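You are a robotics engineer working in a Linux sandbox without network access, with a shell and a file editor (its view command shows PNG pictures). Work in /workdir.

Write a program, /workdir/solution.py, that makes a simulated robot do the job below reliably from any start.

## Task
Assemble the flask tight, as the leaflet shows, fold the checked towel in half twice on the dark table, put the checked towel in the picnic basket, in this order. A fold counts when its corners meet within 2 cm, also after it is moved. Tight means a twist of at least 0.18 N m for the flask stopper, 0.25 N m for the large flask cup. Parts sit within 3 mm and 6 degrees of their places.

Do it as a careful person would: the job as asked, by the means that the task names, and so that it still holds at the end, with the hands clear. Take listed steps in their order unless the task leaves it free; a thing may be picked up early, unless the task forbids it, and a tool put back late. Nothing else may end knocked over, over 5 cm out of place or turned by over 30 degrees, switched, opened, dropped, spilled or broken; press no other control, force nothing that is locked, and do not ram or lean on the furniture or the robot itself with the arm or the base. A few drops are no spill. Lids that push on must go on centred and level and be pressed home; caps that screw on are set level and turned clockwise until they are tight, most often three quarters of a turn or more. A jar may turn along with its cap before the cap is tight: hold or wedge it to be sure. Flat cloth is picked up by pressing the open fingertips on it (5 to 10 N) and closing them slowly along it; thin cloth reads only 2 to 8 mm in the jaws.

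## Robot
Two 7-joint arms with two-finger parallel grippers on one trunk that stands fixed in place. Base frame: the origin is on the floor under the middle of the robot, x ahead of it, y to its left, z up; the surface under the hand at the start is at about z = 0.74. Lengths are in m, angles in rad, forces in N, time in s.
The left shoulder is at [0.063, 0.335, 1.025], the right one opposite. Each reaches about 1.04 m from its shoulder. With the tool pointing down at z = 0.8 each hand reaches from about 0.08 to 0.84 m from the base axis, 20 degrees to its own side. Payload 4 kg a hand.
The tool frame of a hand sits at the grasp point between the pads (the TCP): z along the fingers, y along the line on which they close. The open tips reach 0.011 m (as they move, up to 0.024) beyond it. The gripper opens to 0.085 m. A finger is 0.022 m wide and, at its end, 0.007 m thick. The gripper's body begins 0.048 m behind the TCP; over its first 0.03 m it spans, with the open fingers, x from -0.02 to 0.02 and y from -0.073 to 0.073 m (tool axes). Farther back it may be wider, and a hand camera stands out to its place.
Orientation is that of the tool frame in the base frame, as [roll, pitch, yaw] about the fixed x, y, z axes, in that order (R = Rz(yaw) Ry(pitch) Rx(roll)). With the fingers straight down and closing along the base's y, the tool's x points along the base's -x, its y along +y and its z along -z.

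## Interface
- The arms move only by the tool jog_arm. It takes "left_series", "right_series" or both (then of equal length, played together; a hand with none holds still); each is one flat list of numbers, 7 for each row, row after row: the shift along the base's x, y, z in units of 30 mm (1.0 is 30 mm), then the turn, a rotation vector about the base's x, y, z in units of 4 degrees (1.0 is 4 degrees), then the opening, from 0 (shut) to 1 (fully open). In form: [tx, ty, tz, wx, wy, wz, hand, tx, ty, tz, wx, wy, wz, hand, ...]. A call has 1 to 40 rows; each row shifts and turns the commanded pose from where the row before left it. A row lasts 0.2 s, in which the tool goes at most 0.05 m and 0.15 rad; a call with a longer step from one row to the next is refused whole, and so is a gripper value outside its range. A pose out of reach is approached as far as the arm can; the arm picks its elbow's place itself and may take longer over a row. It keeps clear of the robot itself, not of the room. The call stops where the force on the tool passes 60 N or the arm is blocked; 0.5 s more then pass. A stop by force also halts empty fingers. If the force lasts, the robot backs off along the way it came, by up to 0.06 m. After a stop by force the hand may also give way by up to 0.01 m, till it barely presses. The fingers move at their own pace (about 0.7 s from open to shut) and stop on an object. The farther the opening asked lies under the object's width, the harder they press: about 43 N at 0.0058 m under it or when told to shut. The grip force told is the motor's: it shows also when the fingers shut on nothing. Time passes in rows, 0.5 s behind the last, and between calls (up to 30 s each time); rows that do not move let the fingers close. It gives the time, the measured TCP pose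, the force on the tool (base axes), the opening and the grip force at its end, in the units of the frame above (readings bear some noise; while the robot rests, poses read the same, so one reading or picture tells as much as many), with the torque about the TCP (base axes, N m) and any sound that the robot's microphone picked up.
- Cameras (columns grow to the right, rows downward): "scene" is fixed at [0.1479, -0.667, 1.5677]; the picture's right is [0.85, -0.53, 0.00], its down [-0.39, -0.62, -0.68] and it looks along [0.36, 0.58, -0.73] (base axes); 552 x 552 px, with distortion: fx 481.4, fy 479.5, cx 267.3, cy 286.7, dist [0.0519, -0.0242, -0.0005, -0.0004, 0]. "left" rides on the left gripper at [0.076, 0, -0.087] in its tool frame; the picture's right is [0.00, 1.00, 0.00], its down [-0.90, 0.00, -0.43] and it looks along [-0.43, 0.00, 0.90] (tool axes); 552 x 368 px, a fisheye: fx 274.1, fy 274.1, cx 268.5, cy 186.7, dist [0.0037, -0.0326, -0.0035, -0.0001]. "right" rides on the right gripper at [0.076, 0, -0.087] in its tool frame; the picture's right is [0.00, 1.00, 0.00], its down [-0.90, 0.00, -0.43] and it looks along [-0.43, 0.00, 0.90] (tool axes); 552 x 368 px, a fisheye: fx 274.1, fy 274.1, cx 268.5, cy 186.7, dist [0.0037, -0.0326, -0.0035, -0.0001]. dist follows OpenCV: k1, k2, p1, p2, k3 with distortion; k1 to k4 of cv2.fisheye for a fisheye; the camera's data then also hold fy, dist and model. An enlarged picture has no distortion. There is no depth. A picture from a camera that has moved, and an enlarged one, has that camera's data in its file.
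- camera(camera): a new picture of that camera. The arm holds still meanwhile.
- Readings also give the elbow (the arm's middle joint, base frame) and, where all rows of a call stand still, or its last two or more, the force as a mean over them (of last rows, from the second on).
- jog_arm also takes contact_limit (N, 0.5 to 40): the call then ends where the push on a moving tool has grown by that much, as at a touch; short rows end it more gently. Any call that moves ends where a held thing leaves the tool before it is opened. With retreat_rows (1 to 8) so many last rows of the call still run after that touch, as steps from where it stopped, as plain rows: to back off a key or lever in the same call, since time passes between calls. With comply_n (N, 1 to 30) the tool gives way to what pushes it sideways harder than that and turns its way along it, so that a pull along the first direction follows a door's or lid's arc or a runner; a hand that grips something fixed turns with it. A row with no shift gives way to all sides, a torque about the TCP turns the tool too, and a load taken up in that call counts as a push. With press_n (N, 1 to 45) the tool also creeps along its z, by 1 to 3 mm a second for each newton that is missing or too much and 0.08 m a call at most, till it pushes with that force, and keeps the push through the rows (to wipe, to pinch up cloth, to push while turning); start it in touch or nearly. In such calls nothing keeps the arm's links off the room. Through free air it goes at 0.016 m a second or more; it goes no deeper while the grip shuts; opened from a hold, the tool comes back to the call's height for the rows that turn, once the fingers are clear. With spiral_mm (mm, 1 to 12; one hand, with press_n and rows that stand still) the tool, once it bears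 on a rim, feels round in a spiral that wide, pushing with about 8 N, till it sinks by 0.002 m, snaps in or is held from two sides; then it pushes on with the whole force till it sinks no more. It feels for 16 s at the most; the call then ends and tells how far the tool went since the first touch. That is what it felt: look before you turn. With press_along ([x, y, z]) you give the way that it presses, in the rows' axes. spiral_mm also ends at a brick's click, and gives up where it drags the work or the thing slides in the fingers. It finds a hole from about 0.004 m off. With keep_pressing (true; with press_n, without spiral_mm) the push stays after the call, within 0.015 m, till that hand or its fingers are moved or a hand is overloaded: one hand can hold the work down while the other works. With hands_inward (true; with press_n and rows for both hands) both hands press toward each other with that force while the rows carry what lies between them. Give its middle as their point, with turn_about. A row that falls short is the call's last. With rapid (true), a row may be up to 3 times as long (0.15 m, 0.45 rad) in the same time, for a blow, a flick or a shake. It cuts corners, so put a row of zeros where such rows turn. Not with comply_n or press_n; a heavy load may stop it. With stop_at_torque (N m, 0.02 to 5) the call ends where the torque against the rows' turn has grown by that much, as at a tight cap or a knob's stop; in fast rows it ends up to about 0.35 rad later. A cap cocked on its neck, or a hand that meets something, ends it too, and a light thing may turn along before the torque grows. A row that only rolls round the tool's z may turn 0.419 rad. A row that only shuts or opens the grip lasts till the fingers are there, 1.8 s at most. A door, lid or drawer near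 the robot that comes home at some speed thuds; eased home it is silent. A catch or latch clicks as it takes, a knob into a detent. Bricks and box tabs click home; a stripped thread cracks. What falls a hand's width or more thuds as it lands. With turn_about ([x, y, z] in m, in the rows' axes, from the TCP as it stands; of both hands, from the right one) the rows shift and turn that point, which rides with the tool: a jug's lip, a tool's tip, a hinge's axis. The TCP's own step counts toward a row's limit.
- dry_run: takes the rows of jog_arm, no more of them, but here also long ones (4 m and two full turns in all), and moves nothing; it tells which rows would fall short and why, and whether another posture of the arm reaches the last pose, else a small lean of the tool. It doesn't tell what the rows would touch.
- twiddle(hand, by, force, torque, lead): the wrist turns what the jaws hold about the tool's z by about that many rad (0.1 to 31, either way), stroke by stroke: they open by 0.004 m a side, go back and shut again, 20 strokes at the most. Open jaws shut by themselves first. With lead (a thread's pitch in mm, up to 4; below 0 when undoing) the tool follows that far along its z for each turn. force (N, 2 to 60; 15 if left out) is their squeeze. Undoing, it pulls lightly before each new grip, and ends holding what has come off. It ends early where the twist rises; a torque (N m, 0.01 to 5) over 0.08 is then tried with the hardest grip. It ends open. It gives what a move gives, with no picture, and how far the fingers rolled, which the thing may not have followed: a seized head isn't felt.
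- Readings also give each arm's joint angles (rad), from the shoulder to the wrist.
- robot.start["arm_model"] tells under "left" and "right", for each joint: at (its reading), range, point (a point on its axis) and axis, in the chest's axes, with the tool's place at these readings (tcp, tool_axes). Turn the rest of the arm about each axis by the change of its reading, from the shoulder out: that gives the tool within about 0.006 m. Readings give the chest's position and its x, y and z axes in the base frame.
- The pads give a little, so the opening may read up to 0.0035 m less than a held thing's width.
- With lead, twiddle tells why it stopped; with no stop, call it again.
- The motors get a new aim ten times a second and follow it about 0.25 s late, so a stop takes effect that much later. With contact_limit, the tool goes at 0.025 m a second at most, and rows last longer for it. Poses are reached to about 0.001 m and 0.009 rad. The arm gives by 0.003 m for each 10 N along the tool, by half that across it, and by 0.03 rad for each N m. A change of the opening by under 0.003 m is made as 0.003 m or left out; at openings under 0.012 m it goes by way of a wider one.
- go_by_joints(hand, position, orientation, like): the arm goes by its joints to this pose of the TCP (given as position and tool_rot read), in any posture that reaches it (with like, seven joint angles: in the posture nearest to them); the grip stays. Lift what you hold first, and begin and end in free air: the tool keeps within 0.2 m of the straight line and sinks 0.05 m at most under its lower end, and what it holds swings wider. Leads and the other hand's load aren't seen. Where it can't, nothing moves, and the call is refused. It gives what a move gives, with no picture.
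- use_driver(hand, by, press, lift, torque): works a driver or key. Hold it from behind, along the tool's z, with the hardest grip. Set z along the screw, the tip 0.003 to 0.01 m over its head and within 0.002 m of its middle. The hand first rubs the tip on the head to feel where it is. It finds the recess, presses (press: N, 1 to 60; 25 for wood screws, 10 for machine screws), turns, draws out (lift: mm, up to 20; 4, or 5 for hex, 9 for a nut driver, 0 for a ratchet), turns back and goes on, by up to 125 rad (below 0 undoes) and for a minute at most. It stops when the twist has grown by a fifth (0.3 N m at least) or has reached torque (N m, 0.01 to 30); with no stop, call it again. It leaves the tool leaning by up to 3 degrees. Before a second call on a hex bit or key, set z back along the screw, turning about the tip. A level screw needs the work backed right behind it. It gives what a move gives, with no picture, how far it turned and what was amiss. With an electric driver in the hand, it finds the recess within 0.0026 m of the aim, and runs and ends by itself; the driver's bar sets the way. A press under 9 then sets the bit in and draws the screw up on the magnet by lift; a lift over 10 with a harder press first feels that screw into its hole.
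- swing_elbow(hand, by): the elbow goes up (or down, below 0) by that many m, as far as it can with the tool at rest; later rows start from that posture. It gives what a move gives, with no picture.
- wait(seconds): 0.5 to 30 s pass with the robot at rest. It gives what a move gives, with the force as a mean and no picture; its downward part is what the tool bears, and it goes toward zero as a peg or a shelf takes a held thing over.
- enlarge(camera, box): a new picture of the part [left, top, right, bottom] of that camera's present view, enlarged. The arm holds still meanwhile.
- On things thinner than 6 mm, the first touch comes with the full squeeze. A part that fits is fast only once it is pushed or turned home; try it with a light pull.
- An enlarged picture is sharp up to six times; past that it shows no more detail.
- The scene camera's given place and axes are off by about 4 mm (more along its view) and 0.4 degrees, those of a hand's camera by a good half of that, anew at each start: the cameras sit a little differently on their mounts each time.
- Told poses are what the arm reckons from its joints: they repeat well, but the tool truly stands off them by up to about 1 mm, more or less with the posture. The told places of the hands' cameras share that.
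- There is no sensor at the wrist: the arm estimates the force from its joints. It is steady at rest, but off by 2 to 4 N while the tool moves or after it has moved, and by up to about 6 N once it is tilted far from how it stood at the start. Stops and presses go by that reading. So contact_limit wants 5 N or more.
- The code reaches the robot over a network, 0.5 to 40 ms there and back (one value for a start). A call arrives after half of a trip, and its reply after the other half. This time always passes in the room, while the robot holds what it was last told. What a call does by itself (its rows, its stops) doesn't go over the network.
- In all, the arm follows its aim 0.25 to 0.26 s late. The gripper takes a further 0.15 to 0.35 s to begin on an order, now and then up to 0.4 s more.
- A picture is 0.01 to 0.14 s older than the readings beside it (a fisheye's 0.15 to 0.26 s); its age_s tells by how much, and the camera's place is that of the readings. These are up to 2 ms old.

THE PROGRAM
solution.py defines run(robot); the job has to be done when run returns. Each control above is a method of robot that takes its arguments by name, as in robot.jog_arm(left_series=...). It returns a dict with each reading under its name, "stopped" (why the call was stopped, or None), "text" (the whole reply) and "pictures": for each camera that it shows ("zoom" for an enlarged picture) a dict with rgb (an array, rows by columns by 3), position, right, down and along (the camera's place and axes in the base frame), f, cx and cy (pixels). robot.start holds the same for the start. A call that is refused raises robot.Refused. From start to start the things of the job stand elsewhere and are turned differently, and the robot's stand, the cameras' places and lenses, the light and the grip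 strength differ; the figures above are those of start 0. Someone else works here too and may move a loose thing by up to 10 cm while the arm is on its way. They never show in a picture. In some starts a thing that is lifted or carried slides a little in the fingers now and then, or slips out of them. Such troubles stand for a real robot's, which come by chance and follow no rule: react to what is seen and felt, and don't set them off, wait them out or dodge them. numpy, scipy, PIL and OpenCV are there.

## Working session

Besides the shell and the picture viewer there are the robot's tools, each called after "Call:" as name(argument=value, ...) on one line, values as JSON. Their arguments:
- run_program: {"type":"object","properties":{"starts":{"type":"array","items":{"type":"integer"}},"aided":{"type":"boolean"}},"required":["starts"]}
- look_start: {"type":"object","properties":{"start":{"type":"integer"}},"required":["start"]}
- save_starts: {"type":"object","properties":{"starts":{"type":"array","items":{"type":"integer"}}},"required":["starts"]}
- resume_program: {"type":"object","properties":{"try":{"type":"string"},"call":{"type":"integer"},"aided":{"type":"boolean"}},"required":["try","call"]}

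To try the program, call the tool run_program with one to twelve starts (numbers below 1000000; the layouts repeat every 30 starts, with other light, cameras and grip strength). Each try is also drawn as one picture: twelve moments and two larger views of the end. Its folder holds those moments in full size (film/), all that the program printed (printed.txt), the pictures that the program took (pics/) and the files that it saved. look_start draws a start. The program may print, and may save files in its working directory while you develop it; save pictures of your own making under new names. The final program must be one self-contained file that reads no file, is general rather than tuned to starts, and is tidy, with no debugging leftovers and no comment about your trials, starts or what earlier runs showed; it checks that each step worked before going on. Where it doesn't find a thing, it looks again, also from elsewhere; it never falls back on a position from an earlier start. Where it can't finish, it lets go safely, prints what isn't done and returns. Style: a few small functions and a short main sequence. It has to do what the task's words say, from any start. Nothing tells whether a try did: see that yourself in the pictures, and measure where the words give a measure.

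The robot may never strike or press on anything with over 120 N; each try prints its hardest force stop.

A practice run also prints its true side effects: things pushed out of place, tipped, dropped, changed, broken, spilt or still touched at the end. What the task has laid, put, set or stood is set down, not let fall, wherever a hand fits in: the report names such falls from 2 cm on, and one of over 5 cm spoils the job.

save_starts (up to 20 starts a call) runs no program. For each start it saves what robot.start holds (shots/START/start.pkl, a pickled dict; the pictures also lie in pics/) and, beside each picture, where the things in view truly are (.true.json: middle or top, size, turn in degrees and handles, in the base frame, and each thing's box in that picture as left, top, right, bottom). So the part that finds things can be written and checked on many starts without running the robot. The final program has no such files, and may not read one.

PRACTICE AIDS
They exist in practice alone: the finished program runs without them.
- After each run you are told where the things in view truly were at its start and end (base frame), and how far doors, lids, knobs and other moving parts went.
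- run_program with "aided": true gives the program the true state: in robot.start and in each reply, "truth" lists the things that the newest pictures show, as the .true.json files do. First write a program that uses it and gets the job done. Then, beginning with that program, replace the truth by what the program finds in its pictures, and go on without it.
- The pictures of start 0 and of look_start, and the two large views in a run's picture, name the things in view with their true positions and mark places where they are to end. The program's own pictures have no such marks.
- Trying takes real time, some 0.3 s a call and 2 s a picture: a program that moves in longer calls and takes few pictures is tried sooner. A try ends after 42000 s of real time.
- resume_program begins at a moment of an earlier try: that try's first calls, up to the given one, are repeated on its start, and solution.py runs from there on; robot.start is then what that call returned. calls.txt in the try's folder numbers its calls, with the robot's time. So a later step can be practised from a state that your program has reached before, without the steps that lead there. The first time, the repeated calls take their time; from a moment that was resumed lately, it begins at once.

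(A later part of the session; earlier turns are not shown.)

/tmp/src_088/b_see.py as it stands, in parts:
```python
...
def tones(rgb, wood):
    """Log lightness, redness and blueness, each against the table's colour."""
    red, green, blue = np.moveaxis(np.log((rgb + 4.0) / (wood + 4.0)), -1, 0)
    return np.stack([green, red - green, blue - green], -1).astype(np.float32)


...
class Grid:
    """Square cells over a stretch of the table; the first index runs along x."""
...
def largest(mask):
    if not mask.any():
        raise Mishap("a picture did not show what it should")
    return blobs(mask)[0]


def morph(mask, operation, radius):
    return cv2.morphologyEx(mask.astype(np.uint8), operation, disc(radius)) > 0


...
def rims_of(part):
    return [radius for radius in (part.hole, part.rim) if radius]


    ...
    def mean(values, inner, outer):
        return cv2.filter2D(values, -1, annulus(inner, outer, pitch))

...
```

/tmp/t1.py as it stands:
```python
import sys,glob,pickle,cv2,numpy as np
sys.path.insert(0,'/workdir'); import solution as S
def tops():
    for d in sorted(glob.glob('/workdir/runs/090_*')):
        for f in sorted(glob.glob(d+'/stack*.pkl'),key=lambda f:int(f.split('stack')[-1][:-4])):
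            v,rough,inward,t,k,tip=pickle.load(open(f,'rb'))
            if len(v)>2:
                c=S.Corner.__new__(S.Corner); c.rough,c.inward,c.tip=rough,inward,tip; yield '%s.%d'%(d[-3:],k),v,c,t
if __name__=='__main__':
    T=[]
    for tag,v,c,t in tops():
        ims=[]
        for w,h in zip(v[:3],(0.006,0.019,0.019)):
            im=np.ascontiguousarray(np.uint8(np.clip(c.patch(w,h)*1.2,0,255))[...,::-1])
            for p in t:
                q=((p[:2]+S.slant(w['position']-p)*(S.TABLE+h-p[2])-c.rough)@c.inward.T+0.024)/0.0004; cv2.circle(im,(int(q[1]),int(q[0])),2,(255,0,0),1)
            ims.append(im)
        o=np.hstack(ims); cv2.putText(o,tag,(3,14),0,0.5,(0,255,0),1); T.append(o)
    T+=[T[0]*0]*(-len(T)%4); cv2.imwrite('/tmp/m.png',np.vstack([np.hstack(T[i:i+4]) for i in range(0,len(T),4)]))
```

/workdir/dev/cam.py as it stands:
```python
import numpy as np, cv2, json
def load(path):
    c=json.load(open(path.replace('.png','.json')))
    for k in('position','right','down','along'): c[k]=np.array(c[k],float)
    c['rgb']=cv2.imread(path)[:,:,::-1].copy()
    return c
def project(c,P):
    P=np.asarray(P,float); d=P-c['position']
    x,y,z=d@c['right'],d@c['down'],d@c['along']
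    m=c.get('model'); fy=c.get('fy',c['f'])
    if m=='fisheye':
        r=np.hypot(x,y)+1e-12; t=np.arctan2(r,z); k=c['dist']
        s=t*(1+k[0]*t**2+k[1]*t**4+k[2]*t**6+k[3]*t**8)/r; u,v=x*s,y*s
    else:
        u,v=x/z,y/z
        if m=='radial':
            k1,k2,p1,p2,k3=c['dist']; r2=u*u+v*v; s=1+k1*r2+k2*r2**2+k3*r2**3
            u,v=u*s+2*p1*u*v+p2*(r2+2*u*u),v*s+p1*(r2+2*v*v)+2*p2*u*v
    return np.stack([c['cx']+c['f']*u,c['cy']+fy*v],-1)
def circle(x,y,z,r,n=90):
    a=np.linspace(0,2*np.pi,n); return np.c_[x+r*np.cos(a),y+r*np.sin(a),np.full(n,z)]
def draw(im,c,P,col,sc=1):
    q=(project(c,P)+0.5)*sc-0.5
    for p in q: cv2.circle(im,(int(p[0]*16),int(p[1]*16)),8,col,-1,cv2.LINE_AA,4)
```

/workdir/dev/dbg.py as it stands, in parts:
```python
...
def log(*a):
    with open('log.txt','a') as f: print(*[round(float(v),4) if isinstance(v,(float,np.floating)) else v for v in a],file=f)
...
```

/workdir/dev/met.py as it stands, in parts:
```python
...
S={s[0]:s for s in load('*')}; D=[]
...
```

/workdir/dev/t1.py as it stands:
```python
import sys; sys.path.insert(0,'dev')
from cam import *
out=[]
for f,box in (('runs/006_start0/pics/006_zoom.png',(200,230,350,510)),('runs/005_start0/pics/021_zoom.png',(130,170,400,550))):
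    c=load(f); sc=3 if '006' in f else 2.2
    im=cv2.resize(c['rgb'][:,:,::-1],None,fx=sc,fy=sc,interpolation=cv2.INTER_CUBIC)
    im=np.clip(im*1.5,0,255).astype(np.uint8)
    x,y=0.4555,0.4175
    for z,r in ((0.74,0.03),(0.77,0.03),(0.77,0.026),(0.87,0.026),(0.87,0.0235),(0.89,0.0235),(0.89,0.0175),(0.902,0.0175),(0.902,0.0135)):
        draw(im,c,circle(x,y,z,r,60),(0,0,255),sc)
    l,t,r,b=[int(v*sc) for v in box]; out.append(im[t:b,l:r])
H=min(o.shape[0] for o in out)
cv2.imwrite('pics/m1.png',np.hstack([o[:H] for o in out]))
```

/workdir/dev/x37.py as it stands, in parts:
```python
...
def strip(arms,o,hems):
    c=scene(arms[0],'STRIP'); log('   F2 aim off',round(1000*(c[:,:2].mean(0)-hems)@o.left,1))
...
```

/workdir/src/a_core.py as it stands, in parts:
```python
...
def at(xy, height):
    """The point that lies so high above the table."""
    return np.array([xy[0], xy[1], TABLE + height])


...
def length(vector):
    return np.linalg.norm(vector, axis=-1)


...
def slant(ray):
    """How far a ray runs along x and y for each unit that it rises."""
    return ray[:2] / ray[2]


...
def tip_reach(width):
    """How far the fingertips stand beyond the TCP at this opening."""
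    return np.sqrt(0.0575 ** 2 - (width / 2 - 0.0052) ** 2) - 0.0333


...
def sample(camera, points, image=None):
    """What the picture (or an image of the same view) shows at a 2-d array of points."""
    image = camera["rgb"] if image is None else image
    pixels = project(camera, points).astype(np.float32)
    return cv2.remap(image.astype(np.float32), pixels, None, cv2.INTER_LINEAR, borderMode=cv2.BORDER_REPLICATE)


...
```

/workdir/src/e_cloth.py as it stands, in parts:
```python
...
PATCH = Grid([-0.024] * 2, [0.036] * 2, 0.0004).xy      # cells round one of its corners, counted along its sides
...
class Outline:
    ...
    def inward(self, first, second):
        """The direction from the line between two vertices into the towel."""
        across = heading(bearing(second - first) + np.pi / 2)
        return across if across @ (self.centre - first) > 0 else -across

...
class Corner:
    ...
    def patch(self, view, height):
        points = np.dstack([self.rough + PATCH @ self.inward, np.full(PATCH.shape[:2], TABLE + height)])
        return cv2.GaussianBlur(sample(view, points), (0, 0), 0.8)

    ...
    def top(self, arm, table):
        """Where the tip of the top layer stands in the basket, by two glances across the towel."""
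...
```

View /tmp/m.png

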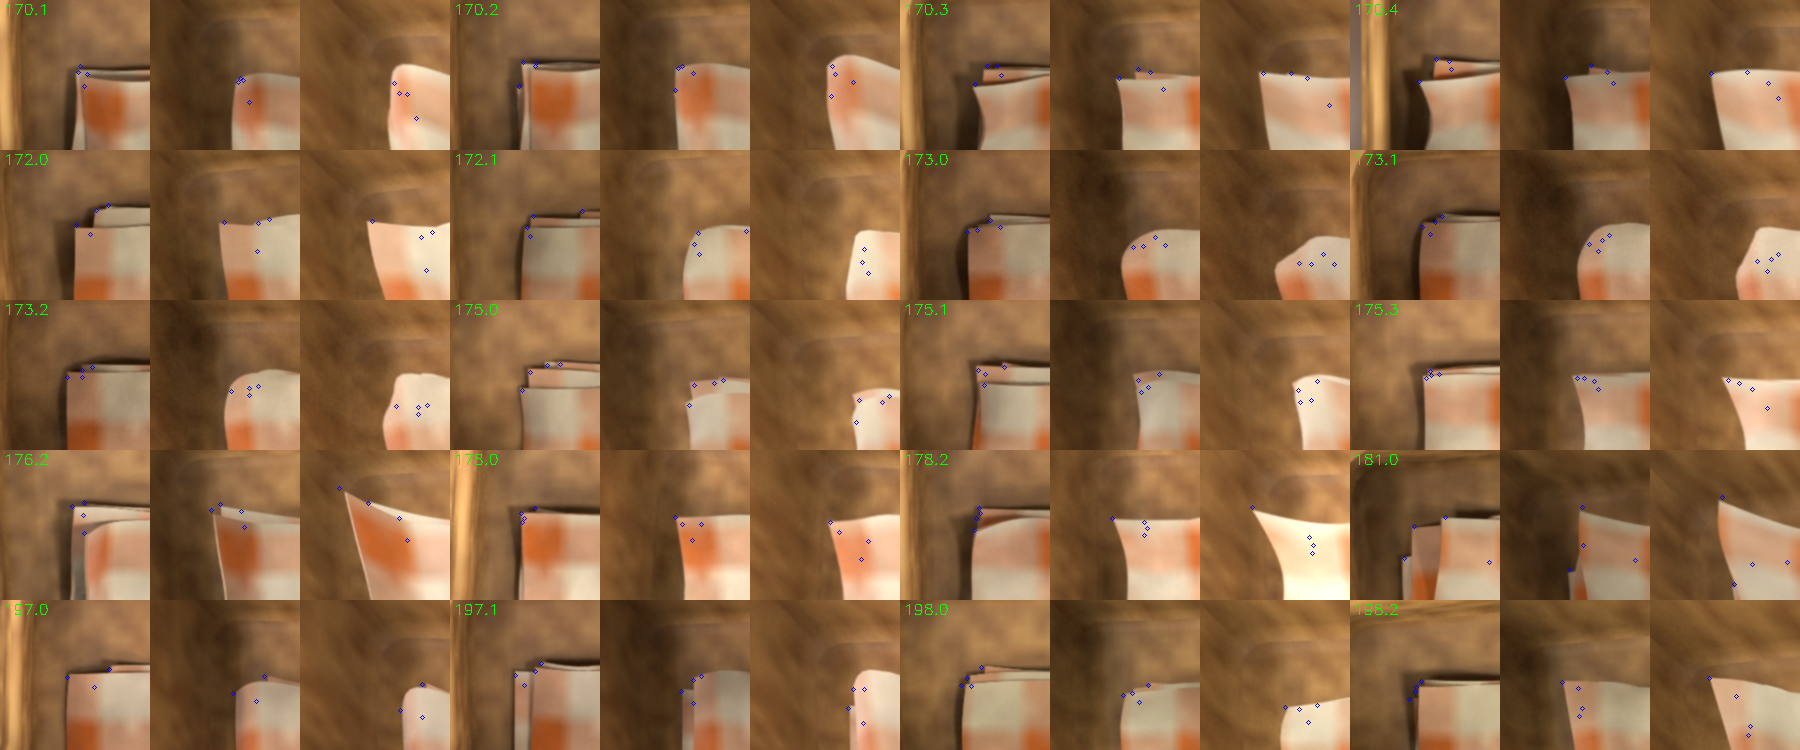

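```bash
cd /workdir; grep "^slip" runs/*/log.txt | awk '{s=$0; gsub(/.*\[/,"",s); gsub(/\]/,"",s); split(s,a," "); if (a[1]*a[1]+a[2]*a[2]>1.4) print $0}'; grep -n "picked\|slip\|MISHAP\|mounted" runs/090_start141/log.txt | cut -c1-120
```

```text
runs/058_start13/log.txt:slip [0.  1.2]
runs/058_start20/log.txt:slip [ 3.9 -6. ]
runs/075_start77/log.txt:slip [-0.6 -2.4]
runs/075_start77/log.txt:slip [ 0.3 -1.2]
runs/075_start77/log.txt:slip [0.9 2.1]
runs/075_start81/log.txt:slip [0.9 0.9]
runs/078_start77/log.txt:slip [0.6 2.7]
runs/078_start79/log.txt:slip [0.9 1.2]
runs/078_start81/log.txt:slip [0.9 1.5]
runs/083_start121/log.txt:slip [ 4.5 -6. ]
runs/088_start163/log.txt:slip [-2.1  4.8]
runs/088_start169/log.txt:slip [-0.3 -2.7]
runs/088_start171/log.txt:slip [-1.2  1.8]
runs/088_start171/log.txt:slip [0.6 2.1]
runs/088_start171/log.txt:slip [-0.3 -1.2]
runs/090_start141/log.txt:slip [ 1.2 -0.3]
runs/090_start141/log.txt:slip [-0.3  1.2]
runs/090_start141/log.txt:slip [0.  2.1]
runs/090_start141/log.txt:slip [0.  2.7]
runs/090_start141/log.txt:slip [0.  2.1]
runs/090_start141/log.txt:slip [-0.3  2.1]
runs/090_start141/log.txt:slip [0.  2.1]
runs/090_start178/log.txt:slip [-0.3 -5.1]
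runs/090_start197/log.txt:slip [ 1.8 -6. ]
runs/090_start197/log.txt:slip [-0.3 -5.4]
runs/090_start197/log.txt:slip [ 0.3 -2.1]
13:  picked tea flask r t 79.9 [ 0.7066 -0.2416  0.8955] [1.65 0.   0.  ] F [0.0, 0.8, 1.6] T [-0.09, 0.16, 0.07] op 0.0
20:  picked cork sleeve r t 127.5 [ 0.6592 -0.0465  0.8099] [0.45 0.   0.  ] F [0.0, 0.4, 1.4] T [-0.01, 0.14, 0.08] op 
22:slip [-0.6  0.6]
24:mounted cork sleeve 147.7
26:  picked grip band r t 163.3 [ 0.6081 -0.3718  0.7656] [-0.9  0.   0. ] F [-0.5, 1.2, 0.1] T [-0.2, 0.23, 0.06] op 0.
28:slip [ 1.2 -0.3]
33:mounted grip band 203.2
35:  picked shoulder ring r t 216.2 [ 0.5451 -0.2166  0.7613] [0.75 0.   0.  ] F [0.2, 0.1, 0.2] T [-0.06, 0.13, 0.06] o
37:slip [-0.3  1.2]
42:MISHAP the shoulder ring did not go on
47:  picked shoulder ring r t 278.2 [ 0.4766 -0.215   0.7615] [1.35 0.   0.  ] F [0.1, 0.7, 1.2] T [-0.05, 0.14, 0.15] o
49:slip [0.  2.1]
50:MISHAP the shoulder ring slid in the fingers
57:  picked shoulder ring r t 313.7 [ 0.4469 -0.2311  0.7615] [1.5 0.  0. ] F [-0.4, -0.6, 0.8] T [-0.04, 0.05, 0.17] op
59:slip [0.  2.7]
60:MISHAP the shoulder ring slid in the fingers
67:  picked shoulder ring r t 347.6 [ 0.4471 -0.2297  0.7614] [1.35 0.   0.  ] F [-0.1, -0.2, 0.7] T [-0.22, 0.22, 0.2] 
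69:slip [0.  2.1]
70:MISHAP the shoulder ring slid in the fingers
77:  picked shoulder ring r t 379.9 [ 0.4469 -0.2311  0.7609] [1.5 0.  0. ] F [0.8, 0.6, 0.3] T [-0.11, 0.17, 0.09] op 0
79:slip [-0.3  2.1]
80:MISHAP the shoulder ring slid in the fingers
87:  picked shoulder ring r t 417.4 [ 0.4459 -0.2301  0.7607] [1.35 0.   0.  ] F [0.6, -0.3, 0.1] T [-0.07, 0.16, 0.12] 
89:slip [0.  2.1]
90:MISHAP the shoulder ring slid in the fingers
```

```bash
cd /workdir; cat > /tmp/t3.py <<'E'
import sys,re; sys.path.insert(0,'/tmp')
from t1 import *
def outermost(c,view,thr=0.35):
    rgb=c.patch(view,0.019); depth=S.PATCH.min(-1)
    f=S.tones(rgb,np.median(rgb[depth<-0.012],0))@(1,2,1)
    lo,hi=np.percentile(f[depth<-0.012],90),np.percentile(f[depth>0.02],60)
    m=S.largest(S.morph(f>lo+thr*(hi-lo),cv2.MORPH_OPEN,1))
    cells=S.PATCH[m]
    tip=cells[cells.sum(1).argmin()]
    ang=[np.degrees((S.length(cells-tip)<r).sum()*0.0004**2*2/r**2) for r in (0.006,0.01)]
    return S.at(c.rough+tip@c.inward,0.019),ang,m
D=list(tops())
G_={}
for d in glob.glob('/workdir/runs/090_*'):
    k=None
    for l in open(d+'/log.txt'):
        if l.startswith('ATTEMPT'): k=int(l.split()[1])
        if 'GAP' in l and 'level' in l: G_['%s.%d'%(d[-3:],k)]=l[l.index('level'):l.index('height')]
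T=[]
for tag,v,c,t in D:
    G=1000*S.length(t[:,None]-t).max(); Gl=1000*S.length(t[:,None,:2]-t[:,:2]).max(); top=t[t[:,2].argmax()]-S.at(c.tip,0.006); out=[]
    R=[outermost(c,w) for w in v[1:]]
    for i,j in ((0,1),(2,1),(0,2)):
        (a,g),(b,h)=[(R[n][0],S.slant(v[n+1]['position']-R[n][0])) for n in (i,j)]
        e=a+np.append(g,1)*((a-b)[:2]@(h-g))/S.length(h-g)**2-S.at(c.tip,0.006)
        out.append('%3.0f %3.0f %3.0f =%3.0f'%(*(1000*e[:2]@c.inward.T),1000*e[2],1000*S.length(e)))
    b=R[1][0]; h=S.slant(v[2]['position']-b); z=b[2]-S.TABLE-0.006+(c.tip-b[:2])@h/(h@h)
    print(tag,'G %3.0f %3.0f'%(G,Gl),'true %3.0f %3.0f %3.0f =%3.0f'%(*(1000*top[:2]@c.inward.T),1000*top[2],1000*S.length(top)),'|',' | '.join(out),'z1 %3.0f'%(1000*z),np.round(R[1][1]),G_.get(tag))
E
python3 /tmp/t3.py
```

```text
170.1 G   9   8 true   2   4  10 = 11 |   5   7  15 = 17 |   3  12  16 = 20 |   4   6  14 = 16 z1  11 [135. 123.] level 13.2 L 218.4 W 154.8 miss 1.4 
170.2 G  11  11 true   1   4  13 = 14 |   3   3  14 = 15 |   1   4  14 = 14 |   3   4  15 = 16 z1  12 [152. 134.] level 14.9 L 219.8 W 155.6 miss 0.9 
170.3 G  17  11 true   6   0  16 = 17 |   8   1  18 = 20 |   8   1  18 = 19 |   8   1  18 = 19 z1  14 [94. 86.] level 10.9 L 217.3 W 156.7 miss 4.2 
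170.4 G  18  14 true   8  -1  15 = 17 |  10   7  19 = 22 |   8  -1  15 = 17 |  12   9  22 = 27 z1  12 [113. 104.] level 13.3 L 218.7 W 156.4 miss 6.1 
172.0 G  18  15 true   7   1  14 = 16 |   8  -1  14 = 16 |   7  -1  14 = 15 |   8  -0  15 = 17 z1  12 [95. 87.] level 19.2 L 222.4 W 154.9 miss 8.7 
172.1 G  23  23 true  -0   4   2 =  5 |   5   8  10 = 14 |   5  10  11 = 16 |   4   8   9 = 13 z1   5 [133. 122.] level 16.9 L 220.5 W 153.1 miss 3.7 
173.0 G  13  13 true   7  -0   2 =  7 |   8   3   8 = 12 |  12   0   9 = 15 |   8   3   8 = 12 z1   4 [146. 133.] level 12.6 L 217.4 W 156.8 miss 5.7 
173.1 G   9   9 true   5   1   1 =  6 |   5   8  10 = 13 |   4  12  11 = 17 |   4   7   9 = 12 z1   4 [144. 132.] level 11.5 L 216.5 W 153.1 miss 4.3 
173.2 G  11  11 true   5   0   3 =  6 |   5   6  11 = 13 |   4   9  12 = 16 |   4   5  10 = 12 z1   6 [137. 124.] level 9.7 L 216.4 W 156.0 miss 3.0 
175.0 G  18  18 true   4   4   3 =  7 |   4   4   5 =  8 |   3   3   4 =  6 |   5   5   6 =  9 z1   2 [116. 112.] level 14.4 L 219.3 W 154.9 miss 5.1 
175.1 G  11  11 true   1  11   8 = 14 |   1   0   8 =  8 |   1   1   8 =  8 |   1   0   8 =  8 z1   7 [121. 113.] level 19.3 L 220.1 W 147.8 miss 1.8 
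175.3 G  12   5 true   4   1  12 = 13 |   4   0  13 = 13 |   4   0  13 = 14 |   4   0  13 = 13 z1  11 [76. 72.] level 12.4 L 216.9 W 152.5 miss 2.8 
176.2 G  21  11 true  10   4  25 = 27 |   8   8  24 = 27 |  12   6  25 = 29 |   8   8  24 = 26 z1  19 [67. 60.] level 16.2 L 219.7 W 152.3 miss 0.9 
178.0 G  11   8 true  -0   0  10 = 10 |   1   2  11 = 12 |   2   3  12 = 13 |   0   2  10 = 11 z1  10 [92. 87.] level 8.1 L 215.1 W 155.9 miss 0.9 
178.2 G  18   8 true   7   0  19 = 20 |   8   2  19 = 21 |   8   2  19 = 21 |   8   2  19 = 21 z1  15 [63. 56.] level 14.8 L 219.7 W 155.3 miss 3.3 
181.0 G  33  32 true  -0  12  19 = 23 |   1  11  19 = 22 |   2  12  20 = 24 |   0  11  18 = 21 z1  15 [83. 78.] level 14.5 L 216.7 W 163.8 miss 4.3 
197.0 G 106 106 true  79  76  12 =110 |   6   6   7 = 11 | -25  13   2 = 28 |  25  24  39 = 52 z1   2 [140. 130.] level 21.4 L 222.1 W 164.4 miss 4.3 
197.1 G  12  11 true   3   8   7 = 12 |   5  10  10 = 15 |   4  13  11 = 18 |   4  10  10 = 15 z1   4 [155. 133.] level 14.4 L 217.0 W 163.3 miss 3.9 
198.0 G  12  11 true   8  -0   5 =  9 |  16  12  23 = 30 | -15  17  11 = 25 |  27  23  42 = 55 z1  11 [71. 52.] level 15.0 L 219.8 W 155.2 miss 5.4 
198.2 G  16   9 true   2  -1  15 = 15 |   2  -0  15 = 15 |   1  -2  14 = 14 |   2  -0  15 = 16 z1  14 [91. 83.] level 11.5 L 217.4 W 155.1 miss 2.7 
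```

```bash
cd /workdir; cat > /tmp/t4.py <<'E'
import sys,re; sys.path.insert(0,'/tmp')
from t1 import *
def outermost(c,view,thr,op,mix,plo):
    rgb=c.patch(view,0.019); depth=S.PATCH.min(-1)
    f=S.tones(rgb,np.median(rgb[depth<-0.012],0))@mix
    lo,hi=np.percentile(f[depth<-0.012],plo),np.percentile(f[depth>0.02],60)
    m=S.largest(S.morph(f>lo+thr*(hi-lo),cv2.MORPH_OPEN,op))
    cells=S.PATCH[m]
    tip=cells[cells.sum(1).argmin()]
    return S.at(c.rough+tip@c.inward,0.019),m,rgb
D=list(tops()); T=[]
for tag,v,c,t in D:
    G=1000*S.length(t[:,None]-t).max(); top=t[t[:,2].argmax()]-S.at(c.tip,0.006); out=[]
    for n,p in enumerate(((0.45,1,(1,2,1),90),(0.55,1,(1,2,1),90),(0.45,2,(1,2,1),90),(0.55,1,(1,2,1),50),(0.45,1,(0.5,2,1.5),90),(0.5,1,(0.5,1.5,1.5),90),(0.5,1,(0.3,1.3,1.5),90))):
        R=[outermost(c,w,*p) for w in v[1:3]]
        (a,g),(b,h)=[(r[0],S.slant(w['position']-r[0])) for r,w in zip(R,v[1:3])]
        e=a+np.append(g,1)*((a-b)[:2]@(h-g))/S.length(h-g)**2-S.at(c.tip,0.006)
        out.append('%3.0f =%3.0f'%(1000*e[2],1000*S.length(e)))
        if n==4:
            ims=[]
            for _,m,rgb in R:
                im=np.ascontiguousarray(np.uint8(np.clip(rgb*1.2,0,255))[...,::-1]); im[m&~S.morph(m,cv2.MORPH_ERODE,1)]=(255,0,0); ims.append(im)
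            o=np.hstack(ims); cv2.putText(o,tag,(3,14),0,0.5,(0,255,0),1); T.append(o)
    print(tag,'G %3.0f'%G,'true %3.0f =%3.0f'%(1000*top[2],1000*S.length(top)),'|',' | '.join(out))
cv2.imwrite('/tmp/m.png',np.vstack([np.hstack(T[i:i+5]) for i in range(0,len(T),5)]))
E
python3 /tmp/t4.py
```

```text
170.1 G   9 true  10 = 11 |  15 = 17 |  15 = 17 |  15 = 17 |  -3 = 36 |  15 = 17 |  15 = 17 |  15 = 17
170.2 G  11 true  13 = 14 |  14 = 15 |  14 = 15 |  14 = 15 |  -3 = 34 |  14 = 15 |  14 = 15 |  14 = 15
170.3 G  17 true  16 = 17 |  18 = 20 |  18 = 20 |  18 = 20 |  17 = 19 |  18 = 20 |  17 = 19 |  17 = 19
170.4 G  18 true  15 = 17 |  19 = 24 |  20 = 26 |  19 = 24 |  16 = 18 |  18 = 22 |  18 = 21 |  16 = 19
172.0 G  18 true  14 = 16 |  14 = 16 |  15 = 17 |  14 = 16 |  14 = 16 |  14 = 16 |  14 = 16 |  14 = 16
172.1 G  23 true   2 =  5 |  10 = 14 |  13 = 19 |  10 = 14 |   9 = 12 |  11 = 16 |  10 = 13 |  10 = 13
173.0 G  13 true   2 =  7 |   9 = 13 |   9 = 13 |   9 = 13 |   9 = 12 |   9 = 12 |   9 = 12 |   8 = 12
173.1 G   9 true   1 =  6 |  10 = 13 |  10 = 14 |  10 = 13 |  10 = 13 |   9 = 13 |  10 = 14 |   9 = 13
173.2 G  11 true   3 =  6 |  11 = 14 |  11 = 13 |  11 = 13 |  11 = 13 |  11 = 13 |  11 = 13 |  11 = 13
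175.0 G  18 true   3 =  7 |   5 =  7 |   5 =  7 |   5 =  8 | -33 = 68 |   5 =  8 |   5 =  8 |   5 =  8
175.1 G  11 true   8 = 14 |   8 =  8 |   8 =  8 |   8 =  8 |   7 =  7 |   8 =  8 |   7 =  7 |   8 =  8
175.3 G  12 true  12 = 13 |  13 = 14 |  14 = 15 |  13 = 14 |  12 = 13 |  13 = 14 |  13 = 13 |  13 = 13
176.2 G  21 true  25 = 27 |  38 = 53 |  39 = 56 |  37 = 53 |  11 = 25 |  24 = 27 |  24 = 27 |  24 = 27
178.0 G  11 true  10 = 10 |  11 = 11 |  12 = 12 |  11 = 12 |  11 = 11 |  11 = 12 |  11 = 12 |  11 = 12
178.2 G  18 true  19 = 20 |  19 = 20 |  19 = 20 |  18 = 20 |  18 = 20 |  18 = 20 |  18 = 20 |  18 = 20
181.0 G  33 true  19 = 23 |  19 = 22 |  19 = 23 |  19 = 22 |  19 = 22 |  19 = 22 |  19 = 22 |  19 = 22
197.0 G 106 true  12 =110 |   7 = 12 |   7 = 12 |   7 = 12 |   7 = 11 |   7 = 11 |   7 = 11 |   7 = 11
197.1 G  12 true   7 = 12 |  10 = 15 |  10 = 16 |  10 = 15 |  10 = 15 |  10 = 16 |  10 = 16 |  10 = 15
198.0 G  12 true   5 =  9 |   5 =  8 |   5 =  8 |   5 =  9 |   2 = 24 |   5 =  9 |   5 =  8 |   5 =  8
198.2 G  16 true  15 = 15 |  15 = 15 |  15 = 15 |  15 = 15 |  15 = 15 |   6 = 20 |  15 = 15 |  15 = 15
```

```bash
cd /workdir; sed -n 88,125p runs/090_start141/calls.txt | cut -c1-150; cat runs/090_start141/pics/095_zoom.json | head -c 900; for r in 058_start20 075_start77 078_start77 083_start121 088_start163 088_start169 088_start171 090_start178 090_start197; do echo $r $(ls runs/$r/pics | wc -l); done
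```

```text
88 144.2 s jog_arm
89 145.3 s jog_arm
90 146.1 s jog_arm
91 147.7 s jog_arm
92 151.8 s jog_arm
93 151.8 s enlarge
94 156.5 s jog_arm
95 157.9 s jog_arm
96 158.8 s jog_arm
97 159.5 s jog_arm
98 160.2 s jog_arm
99 161.0 s jog_arm
100 161.7 s jog_arm
101 163.3 s jog_arm
102 164.2 s jog_arm
103 164.2 s enlarge
104 168.4 s jog_arm
105 168.4 s enlarge
106 169.4 s jog_arm
107 169.4 s enlarge
108 171.1 s jog_arm
109 172.1 s jog_arm
110 172.8 s jog_arm
111 173.4 s jog_arm
112 174.2 s jog_arm
113 174.9 s jog_arm
114 177.7 s jog_arm
115 197.2 s jog_arm
116 198.2 s jog_arm
117 199.4 s jog_arm
118 201.4 s jog_arm
119 202.1 s jog_arm
120 203.2 s jog_arm
121 206.1 s jog_arm
122 206.1 s enlarge
123 209.5 s jog_arm
124 210.7 s jog_arm
125 211.6 s jog_arm
{"position": [0.7283, -0.0148, 0.8972], "right": [0.4359, -0.9, 0.0002], "down": [-0.8136, -0.3939, 0.4278], "along": [-0.3849, -0.1868, -0.9038], "f": 732.5, "cx": 279.0, "cy": 143.4, "age_s": 0.174}058_start20 0
075_start77 0
078_start77 0
083_start121 0
088_start163 884
088_start169 836
088_start171 786
090_start178 738
090_start197 678ls: cannot access 'runs/058_start20/pics': No such file or directory
ls: cannot access 'runs/075_start77/pics': No such file or directory
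ls: cannot access 'runs/078_start77/pics': No such file or directory
ls: cannot access 'runs/083_start121/pics': No such file or directory
```

```bash
cd /workdir; cat > /tmp/s1.py <<'E'
import sys,glob,json,re,os,cv2,numpy as np,pickle
sys.path.insert(0,'/workdir'); import solution as S
P={p.name:p for p in S.PARTS}; out=[]
for d in sorted(glob.glob('/workdir/runs/08[89]_*')+glob.glob('/workdir/runs/090_*')):
    if not os.path.isdir(d+'/pics'): continue
    en=[float(l.split()[1]) for l in open(d+'/calls.txt') if 'enlarge' in l]; Z=sorted(glob.glob(d+'/pics/*_zoom.png'),key=lambda f:int(os.path.basename(f).split('_')[0]))
    last=None
    for l in open(d+'/log.txt'):
        m=re.match(r'  picked (.*) [lr] t ([\d.]+)',l)
        if m: last=m.group(1),float(m.group(2)); nm=0
        if l.startswith('measure'): nm=nm+1 if last else 0
        if l.startswith('slip'):
            i=next(k for k,t in enumerate(en) if t>=last[1]); j=i+1+nm
            if j>=len(Z): continue
            cams=[dict(json.load(open(Z[k][:-3]+'json')),rgb=cv2.imread(Z[k])[...,::-1].copy(),position=S.LENS,right=np.array([0,1,0.]),down=np.array([-0.9038,0,-0.4278]),along=np.array([-0.4278,0,0.9038])) for k in (i,j)]
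            p=P[last[0]]; top=np.array([0,0,S.tip_reach(2*p.waist)-p.hold]); cells=S.Grid([-p.rim-0.008]*2,[p.rim+0.008]*2,0.0003).xy
            out.append((d[-12:],p.name,l.strip(),[np.sqrt(S.sample(c,top+cells@np.eye(3)[:2])) for c in cams]))
print(len(out)); pickle.dump(out,open('/tmp/slips.pkl','wb'))
E
python3 /tmp/s1.py; cat > /tmp/s2.py <<'E'
import sys,cv2,numpy as np,pickle
sys.path.insert(0,'/workdir'); import solution as S
P={p.name:p for p in S.PARTS}; T=[]; inner=(slice(20,-20),)*2
for d,n,l,V in pickle.load(open('/tmp/slips.pkl','rb')):
    p=P[n]; cells=S.Grid([-p.rim-0.008]*2,[p.rim+0.008]*2,0.0003).xy; radius=S.length(cells)
    first,second=[np.sqrt(S.length(np.concatenate(np.gradient(cv2.GaussianBlur(v,(0,0),1.5),axis=(0,1)),-1))) for v in V]
    rims=np.min([np.abs(radius-r) for r in S.rims_of(p)],0)<0.005
    res=[]
    for cap in (99,0.3,0.22):
        a,b=np.minimum(first,cap),np.minimum(second,cap)
        m=cv2.matchTemplate(b,np.float32((a-a[rims].mean())*rims)[inner],cv2.TM_CCORR)
        res.append((np.subtract(cv2.minMaxLoc(m)[3],20)*0.3,round(float(m[16:25,16:25].max()/m.max()),2)))
    if max(S.length(r[0]) for r in res)>1.15:
        print(d,n,l,res)
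        o=np.hstack([cv2.resize(np.uint8(np.clip(v**2*1.2,0,255))[::-1,:,::-1],(200,200)) for v in V]); cv2.putText(o,d[-3:]+l[4:],(3,14),0,0.5,(0,255,0),1); T.append(o)
T+=[T[0]*0]*(-len(T)%4); cv2.imwrite('/tmp/m.png',np.vstack([np.hstack(T[i:i+4]) for i in range(0,len(T),4)]))
E
python3 /tmp/s2.py
```

```text
195
088_start153 cork sleeve slip [0.3 0. ] [(array([0., 0.]), 1.0), (array([0., 0.]), 1.0), (array([-0.6, -2.4]), 0.99)]
088_start153 grip band slip [0.3 0. ] [(array([0., 0.]), 1.0), (array([-0.3, -0.3]), 1.0), (array([-0.9, -3.3]), 0.92)]
088_start153 shoulder ring slip [ 0.  -0.3] [(array([0., 0.]), 1.0), (array([ 0.6, -6. ]), 0.93), (array([ 4.8, -6. ]), 0.86)]
088_start153 stopper seal slip [-0.3  0.3] [(array([0., 0.]), 1.0), (array([0., 0.]), 1.0), (array([-1.5,  0. ]), 0.98)]
088_start154 flask stopper slip [0.  0.3] [(array([0. , 0.3]), 1.0), (array([0. , 0.6]), 1.0), (array([4.5, 6. ]), 0.87)]
088_start154 small flask cup slip [-0.3  0.3] [(array([0., 0.]), 1.0), (array([ 0. , -0.3]), 1.0), (array([-0.3, -2.4]), 0.89)]
088_start158 leaf infuser slip [0.  0.3] [(array([0., 0.]), 1.0), (array([ 0. , -0.3]), 1.0), (array([ 1.2, -4.5]), 0.98)]
088_start158 flask stopper slip [-0.3 -0.3] [(array([ 0. , -0.3]), 1.0), (array([ 0. , -3.9]), 0.91), (array([ 0.3, -3.6]), 0.79)]
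088_start163 cork sleeve slip [-2.1  4.8] [(array([0.3, 0.3]), 1.0), (array([-2.4,  5.4]), 0.96), (array([-5.4, -6. ]), 0.92)]
088_start163 cork sleeve slip [-0.3  0. ] [(array([0., 0.]), 1.0), (array([ 0. , -0.3]), 1.0), (array([ 0. , -1.2]), 1.0)]
088_start163 shoulder ring slip [0.3 0.3] [(array([0., 0.]), 1.0), (array([0., 0.]), 1.0), (array([-1.2, -5.7]), 0.93)]
088_start163 leaf infuser slip [0.3 0.6] [(array([0. , 0.9]), 1.0), (array([ 0.6, -6. ]), 0.93), (array([-1.5, -6. ]), 0.83)]
088_start163 stopper seal slip [-0.3  0. ] [(array([0., 0.]), 1.0), (array([-1.5, -5.4]), 0.88), (array([-1.8, -6. ]), 0.79)]
088_start163 large flask cup slip [-0.3 -0.3] [(array([ 0. , -0.3]), 1.0), (array([-0.3, -0.3]), 1.0), (array([-0.9, -0.9]), 1.0)]
088_start166 grip band slip [-0.3 -0.6] [(array([0., 0.]), 1.0), (array([0., 0.]), 1.0), (array([1.8, 0. ]), 0.97)]
088_start166 flask stopper slip [ 0.  -0.3] [(array([ 0. , -0.3]), 1.0), (array([ 0. , -0.3]), 1.0), (array([-3., -6.]), 0.35)]
088_start166 small flask cup slip [0. 0.] [(array([0., 0.]), 1.0), (array([ 0. , -0.3]), 1.0), (array([-1.5, -4.2]), 0.91)]
088_start169 grip band slip [0. 0.] [(array([0., 0.]), 1.0), (array([ 0. , -0.3]), 1.0), (array([-0.6, -2.7]), 0.99)]
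088_start169 shoulder ring slip [-0.3 -2.7] [(array([ 0., -3.]), 0.31), (array([ 0., -3.]), 0.76), (array([-2.1, -6. ]), 0.86)]
088_start169 leaf infuser slip [ 0.  -0.3] [(array([0., 0.]), 1.0), (array([0., 0.]), 1.0), (array([ 1.8, -6. ]), 0.83)]
088_start171 shoulder ring slip [0.6 2.1] [(array([0., 0.]), 1.0), (array([0., 0.]), 1.0), (array([-2.4, -5.4]), 0.88)]
088_start171 shoulder ring slip [-0.9 -0.6] [(array([0., 0.]), 1.0), (array([0., 0.]), 1.0), (array([-2.7, -6. ]), 0.96)]
088_start171 stopper seal slip [-0.3 -0.9] [(array([0., 0.]), 1.0), (array([ 0. , -0.3]), 1.0), (array([-1.2, -3.9]), 0.97)]
088_start174 flask stopper slip [0.3 0. ] [(array([0. , 0.3]), 1.0), (array([0. , 0.6]), 1.0), (array([0. , 1.2]), 1.0)]
088_start174 small flask cup slip [0. 0.] [(array([0., 0.]), 1.0), (array([0., 0.]), 1.0), (array([-2.7, -5.7]), 1.13)]
088_start177 stopper seal slip [-0.3 -0.3] [(array([0., 0.]), 1.0), (array([ 0.3, -0.9]), 1.0), (array([ 0.6, -1.8]), 1.0)]
088_start179 shoulder ring slip [0.6 0. ] [(array([0., 0.]), 1.0), (array([0., 0.]), 1.0), (array([ 2.7, -5.7]), 0.96)]
088_start179 stopper seal slip [0.3 0.6] [(array([0., 0.]), 1.0), (array([ 0. , -0.3]), 1.0), (array([ 0. , -1.2]), 1.0)]
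090_start119 shoulder ring slip [0.3 0. ] [(array([0., 0.]), 1.0), (array([0., 0.]), 1.0), (array([1.5, 0.3]), 0.98)]
090_start119 flask stopper slip [ 0.3 -0.3] [(array([0., 0.]), 1.0), (array([ 0. , -0.6]), 1.0), (array([ 3.6, -5.4]), 0.49)]
090_start141 grip band slip [ 1.2 -0.3] [(array([0., 0.]), 1.0), (array([0., 0.]), 1.0), (array([ 3. , -5.7]), 0.85)]
090_start141 shoulder ring slip [-0.3  1.2] [(array([0., 0.]), 1.0), (array([ 0. , -0.3]), 1.0), (array([-2.7, -6. ]), 0.97)]
090_start141 shoulder ring slip [0.  2.1] [(array([0., 0.]), 1.0), (array([ 0. , -0.3]), 1.0), (array([-3. , -5.1]), 0.88)]
090_start141 shoulder ring slip [-0.3  2.1] [(array([0., 0.]), 1.0), (array([-0.3, -0.6]), 1.0), (array([ 1.5, -6. ]), 0.93)]
090_start141 shoulder ring slip [0.  2.1] [(array([0., 0.]), 1.0), (array([0.3, 0. ]), 1.0), (array([-0.9, -1.5]), 0.99)]
090_start170 leaf infuser slip [0. 0.] [(array([0., 0.]), 1.0), (array([0., 0.]), 1.0), (array([-0.6, -3.9]), 0.88)]
090_start172 grip band slip [-0.3 -0.3] [(array([0., 0.]), 1.0), (array([-0.3, -0.3]), 1.0), (array([-0.9, -2.1]), 0.99)]
090_start172 stopper seal slip [0.3 0.3] [(array([0., 0.]), 1.0), (array([-0.9, -4.5]), 0.78), (array([-1.2, -4.2]), 0.89)]
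090_start172 small flask cup slip [0. 0.] [(array([0., 0.]), 1.0), (array([-0.3, -1.2]), 1.0), (array([-0.9, -2.7]), 0.96)]
090_start173 leaf infuser slip [0.  0.3] [(array([0., 0.]), 1.0), (array([ 0.9, -6. ]), 0.85), (array([ 1.8, -6. ]), 0.81)]
090_start173 stopper seal slip [ 0.  -0.3] [(array([0., 0.]), 1.0), (array([ 0. , -0.6]), 1.0), (array([ 1.2, -3.3]), 0.95)]
090_start175 shoulder ring slip [0.  0.3] [(array([0., 0.]), 1.0), (array([0., 0.]), 1.0), (array([ 0.9, -6. ]), 0.96)]
090_start175 stopper seal slip [-0.3  0. ] [(array([0., 0.]), 1.0), (array([ 0.6, -0.3]), 1.0), (array([1.5, 0. ]), 1.0)]
090_start175 flask stopper slip [0.  0.6] [(array([0. , 0.3]), 1.0), (array([0. , 0.6]), 1.0), (array([-4.8,  6. ]), 0.99)]
090_start176 leaf infuser slip [0. 0.] [(array([0., 0.]), 1.0), (array([0., 0.]), 1.0), (array([ 0.9, -6. ]), 0.89)]
090_start178 cork sleeve slip [ 0.3 -0.3] [(array([0., 0.]), 1.0), (array([ 0.3, -0.3]), 1.0), (array([ 1.8, -4.2]), 0.96)]
090_start178 grip band slip [-0.3 -5.1] [(array([ 1.5, -3.6]), 0.6), (array([ 1.2, -4.8]), 0.64), (array([ 1.5, -4.8]), 0.68)]
090_start178 small flask cup slip [-0.3  0.3] [(array([0., 0.]), 1.0), (array([ 0. , -0.3]), 1.0), (array([ 0.9, -2.4]), 0.97)]
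090_start178 large flask cup slip [0.  0.3] [(array([0., 0.]), 1.0), (array([0., 0.]), 1.0), (array([ 1.5, -3.6]), 1.0)]
090_start181 flask stopper slip [-0.3 -0.3] [(array([0., 0.]), 1.0), (array([ 0. , -0.3]), 1.0), (array([-0.3, -1.5]), 1.0)]
090_start197 grip band slip [ 0.  -0.3] [(array([0., 0.]), 1.0), (array([-0.3, -0.3]), 1.0), (array([ 2.7, -6. ]), 0.94)]
090_start197 shoulder ring slip [ 1.8 -6. ] [(array([0. , 2.4]), 0.69), (array([-0.6,  1.5]), 1.0), (array([-3. , -4.8]), 0.88)]
090_start197 shoulder ring slip [-0.3 -5.4] [(array([-2.1, -6. ]), 0.63), (array([-3.9,  5.4]), 0.78), (array([-4.8,  5.1]), 0.93)]
090_start197 leaf infuser slip [0. 0.] [(array([0., 0.]), 1.0), (array([0., 0.]), 1.0), (array([-0.3, -3.9]), 0.99)]
090_start197 stopper seal slip [ 0.3 -2.1] [(array([ 0. , -2.4]), 0.69), (array([-0.3, -3. ]), 0.55), (array([-1.2, -4.5]), 0.76)]
090_start197 stopper seal slip [-0.3  0.6] [(array([0., 0.]), 1.0), (array([ 0. , -0.3]), 1.0), (array([ 1.8, -1.8]), 0.98)]
090_start197 small flask cup slip [-0.6  0.3] [(array([0., 0.]), 1.0), (array([ 0. , -0.6]), 1.0), (array([ 3., -3.]), 0.98)]
090_start198 grip band slip [0.3 0.9] [(array([0., 0.]), 1.0), (array([ 0. , -0.3]), 1.0), (array([-0.6, -1.5]), 1.0)]
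```

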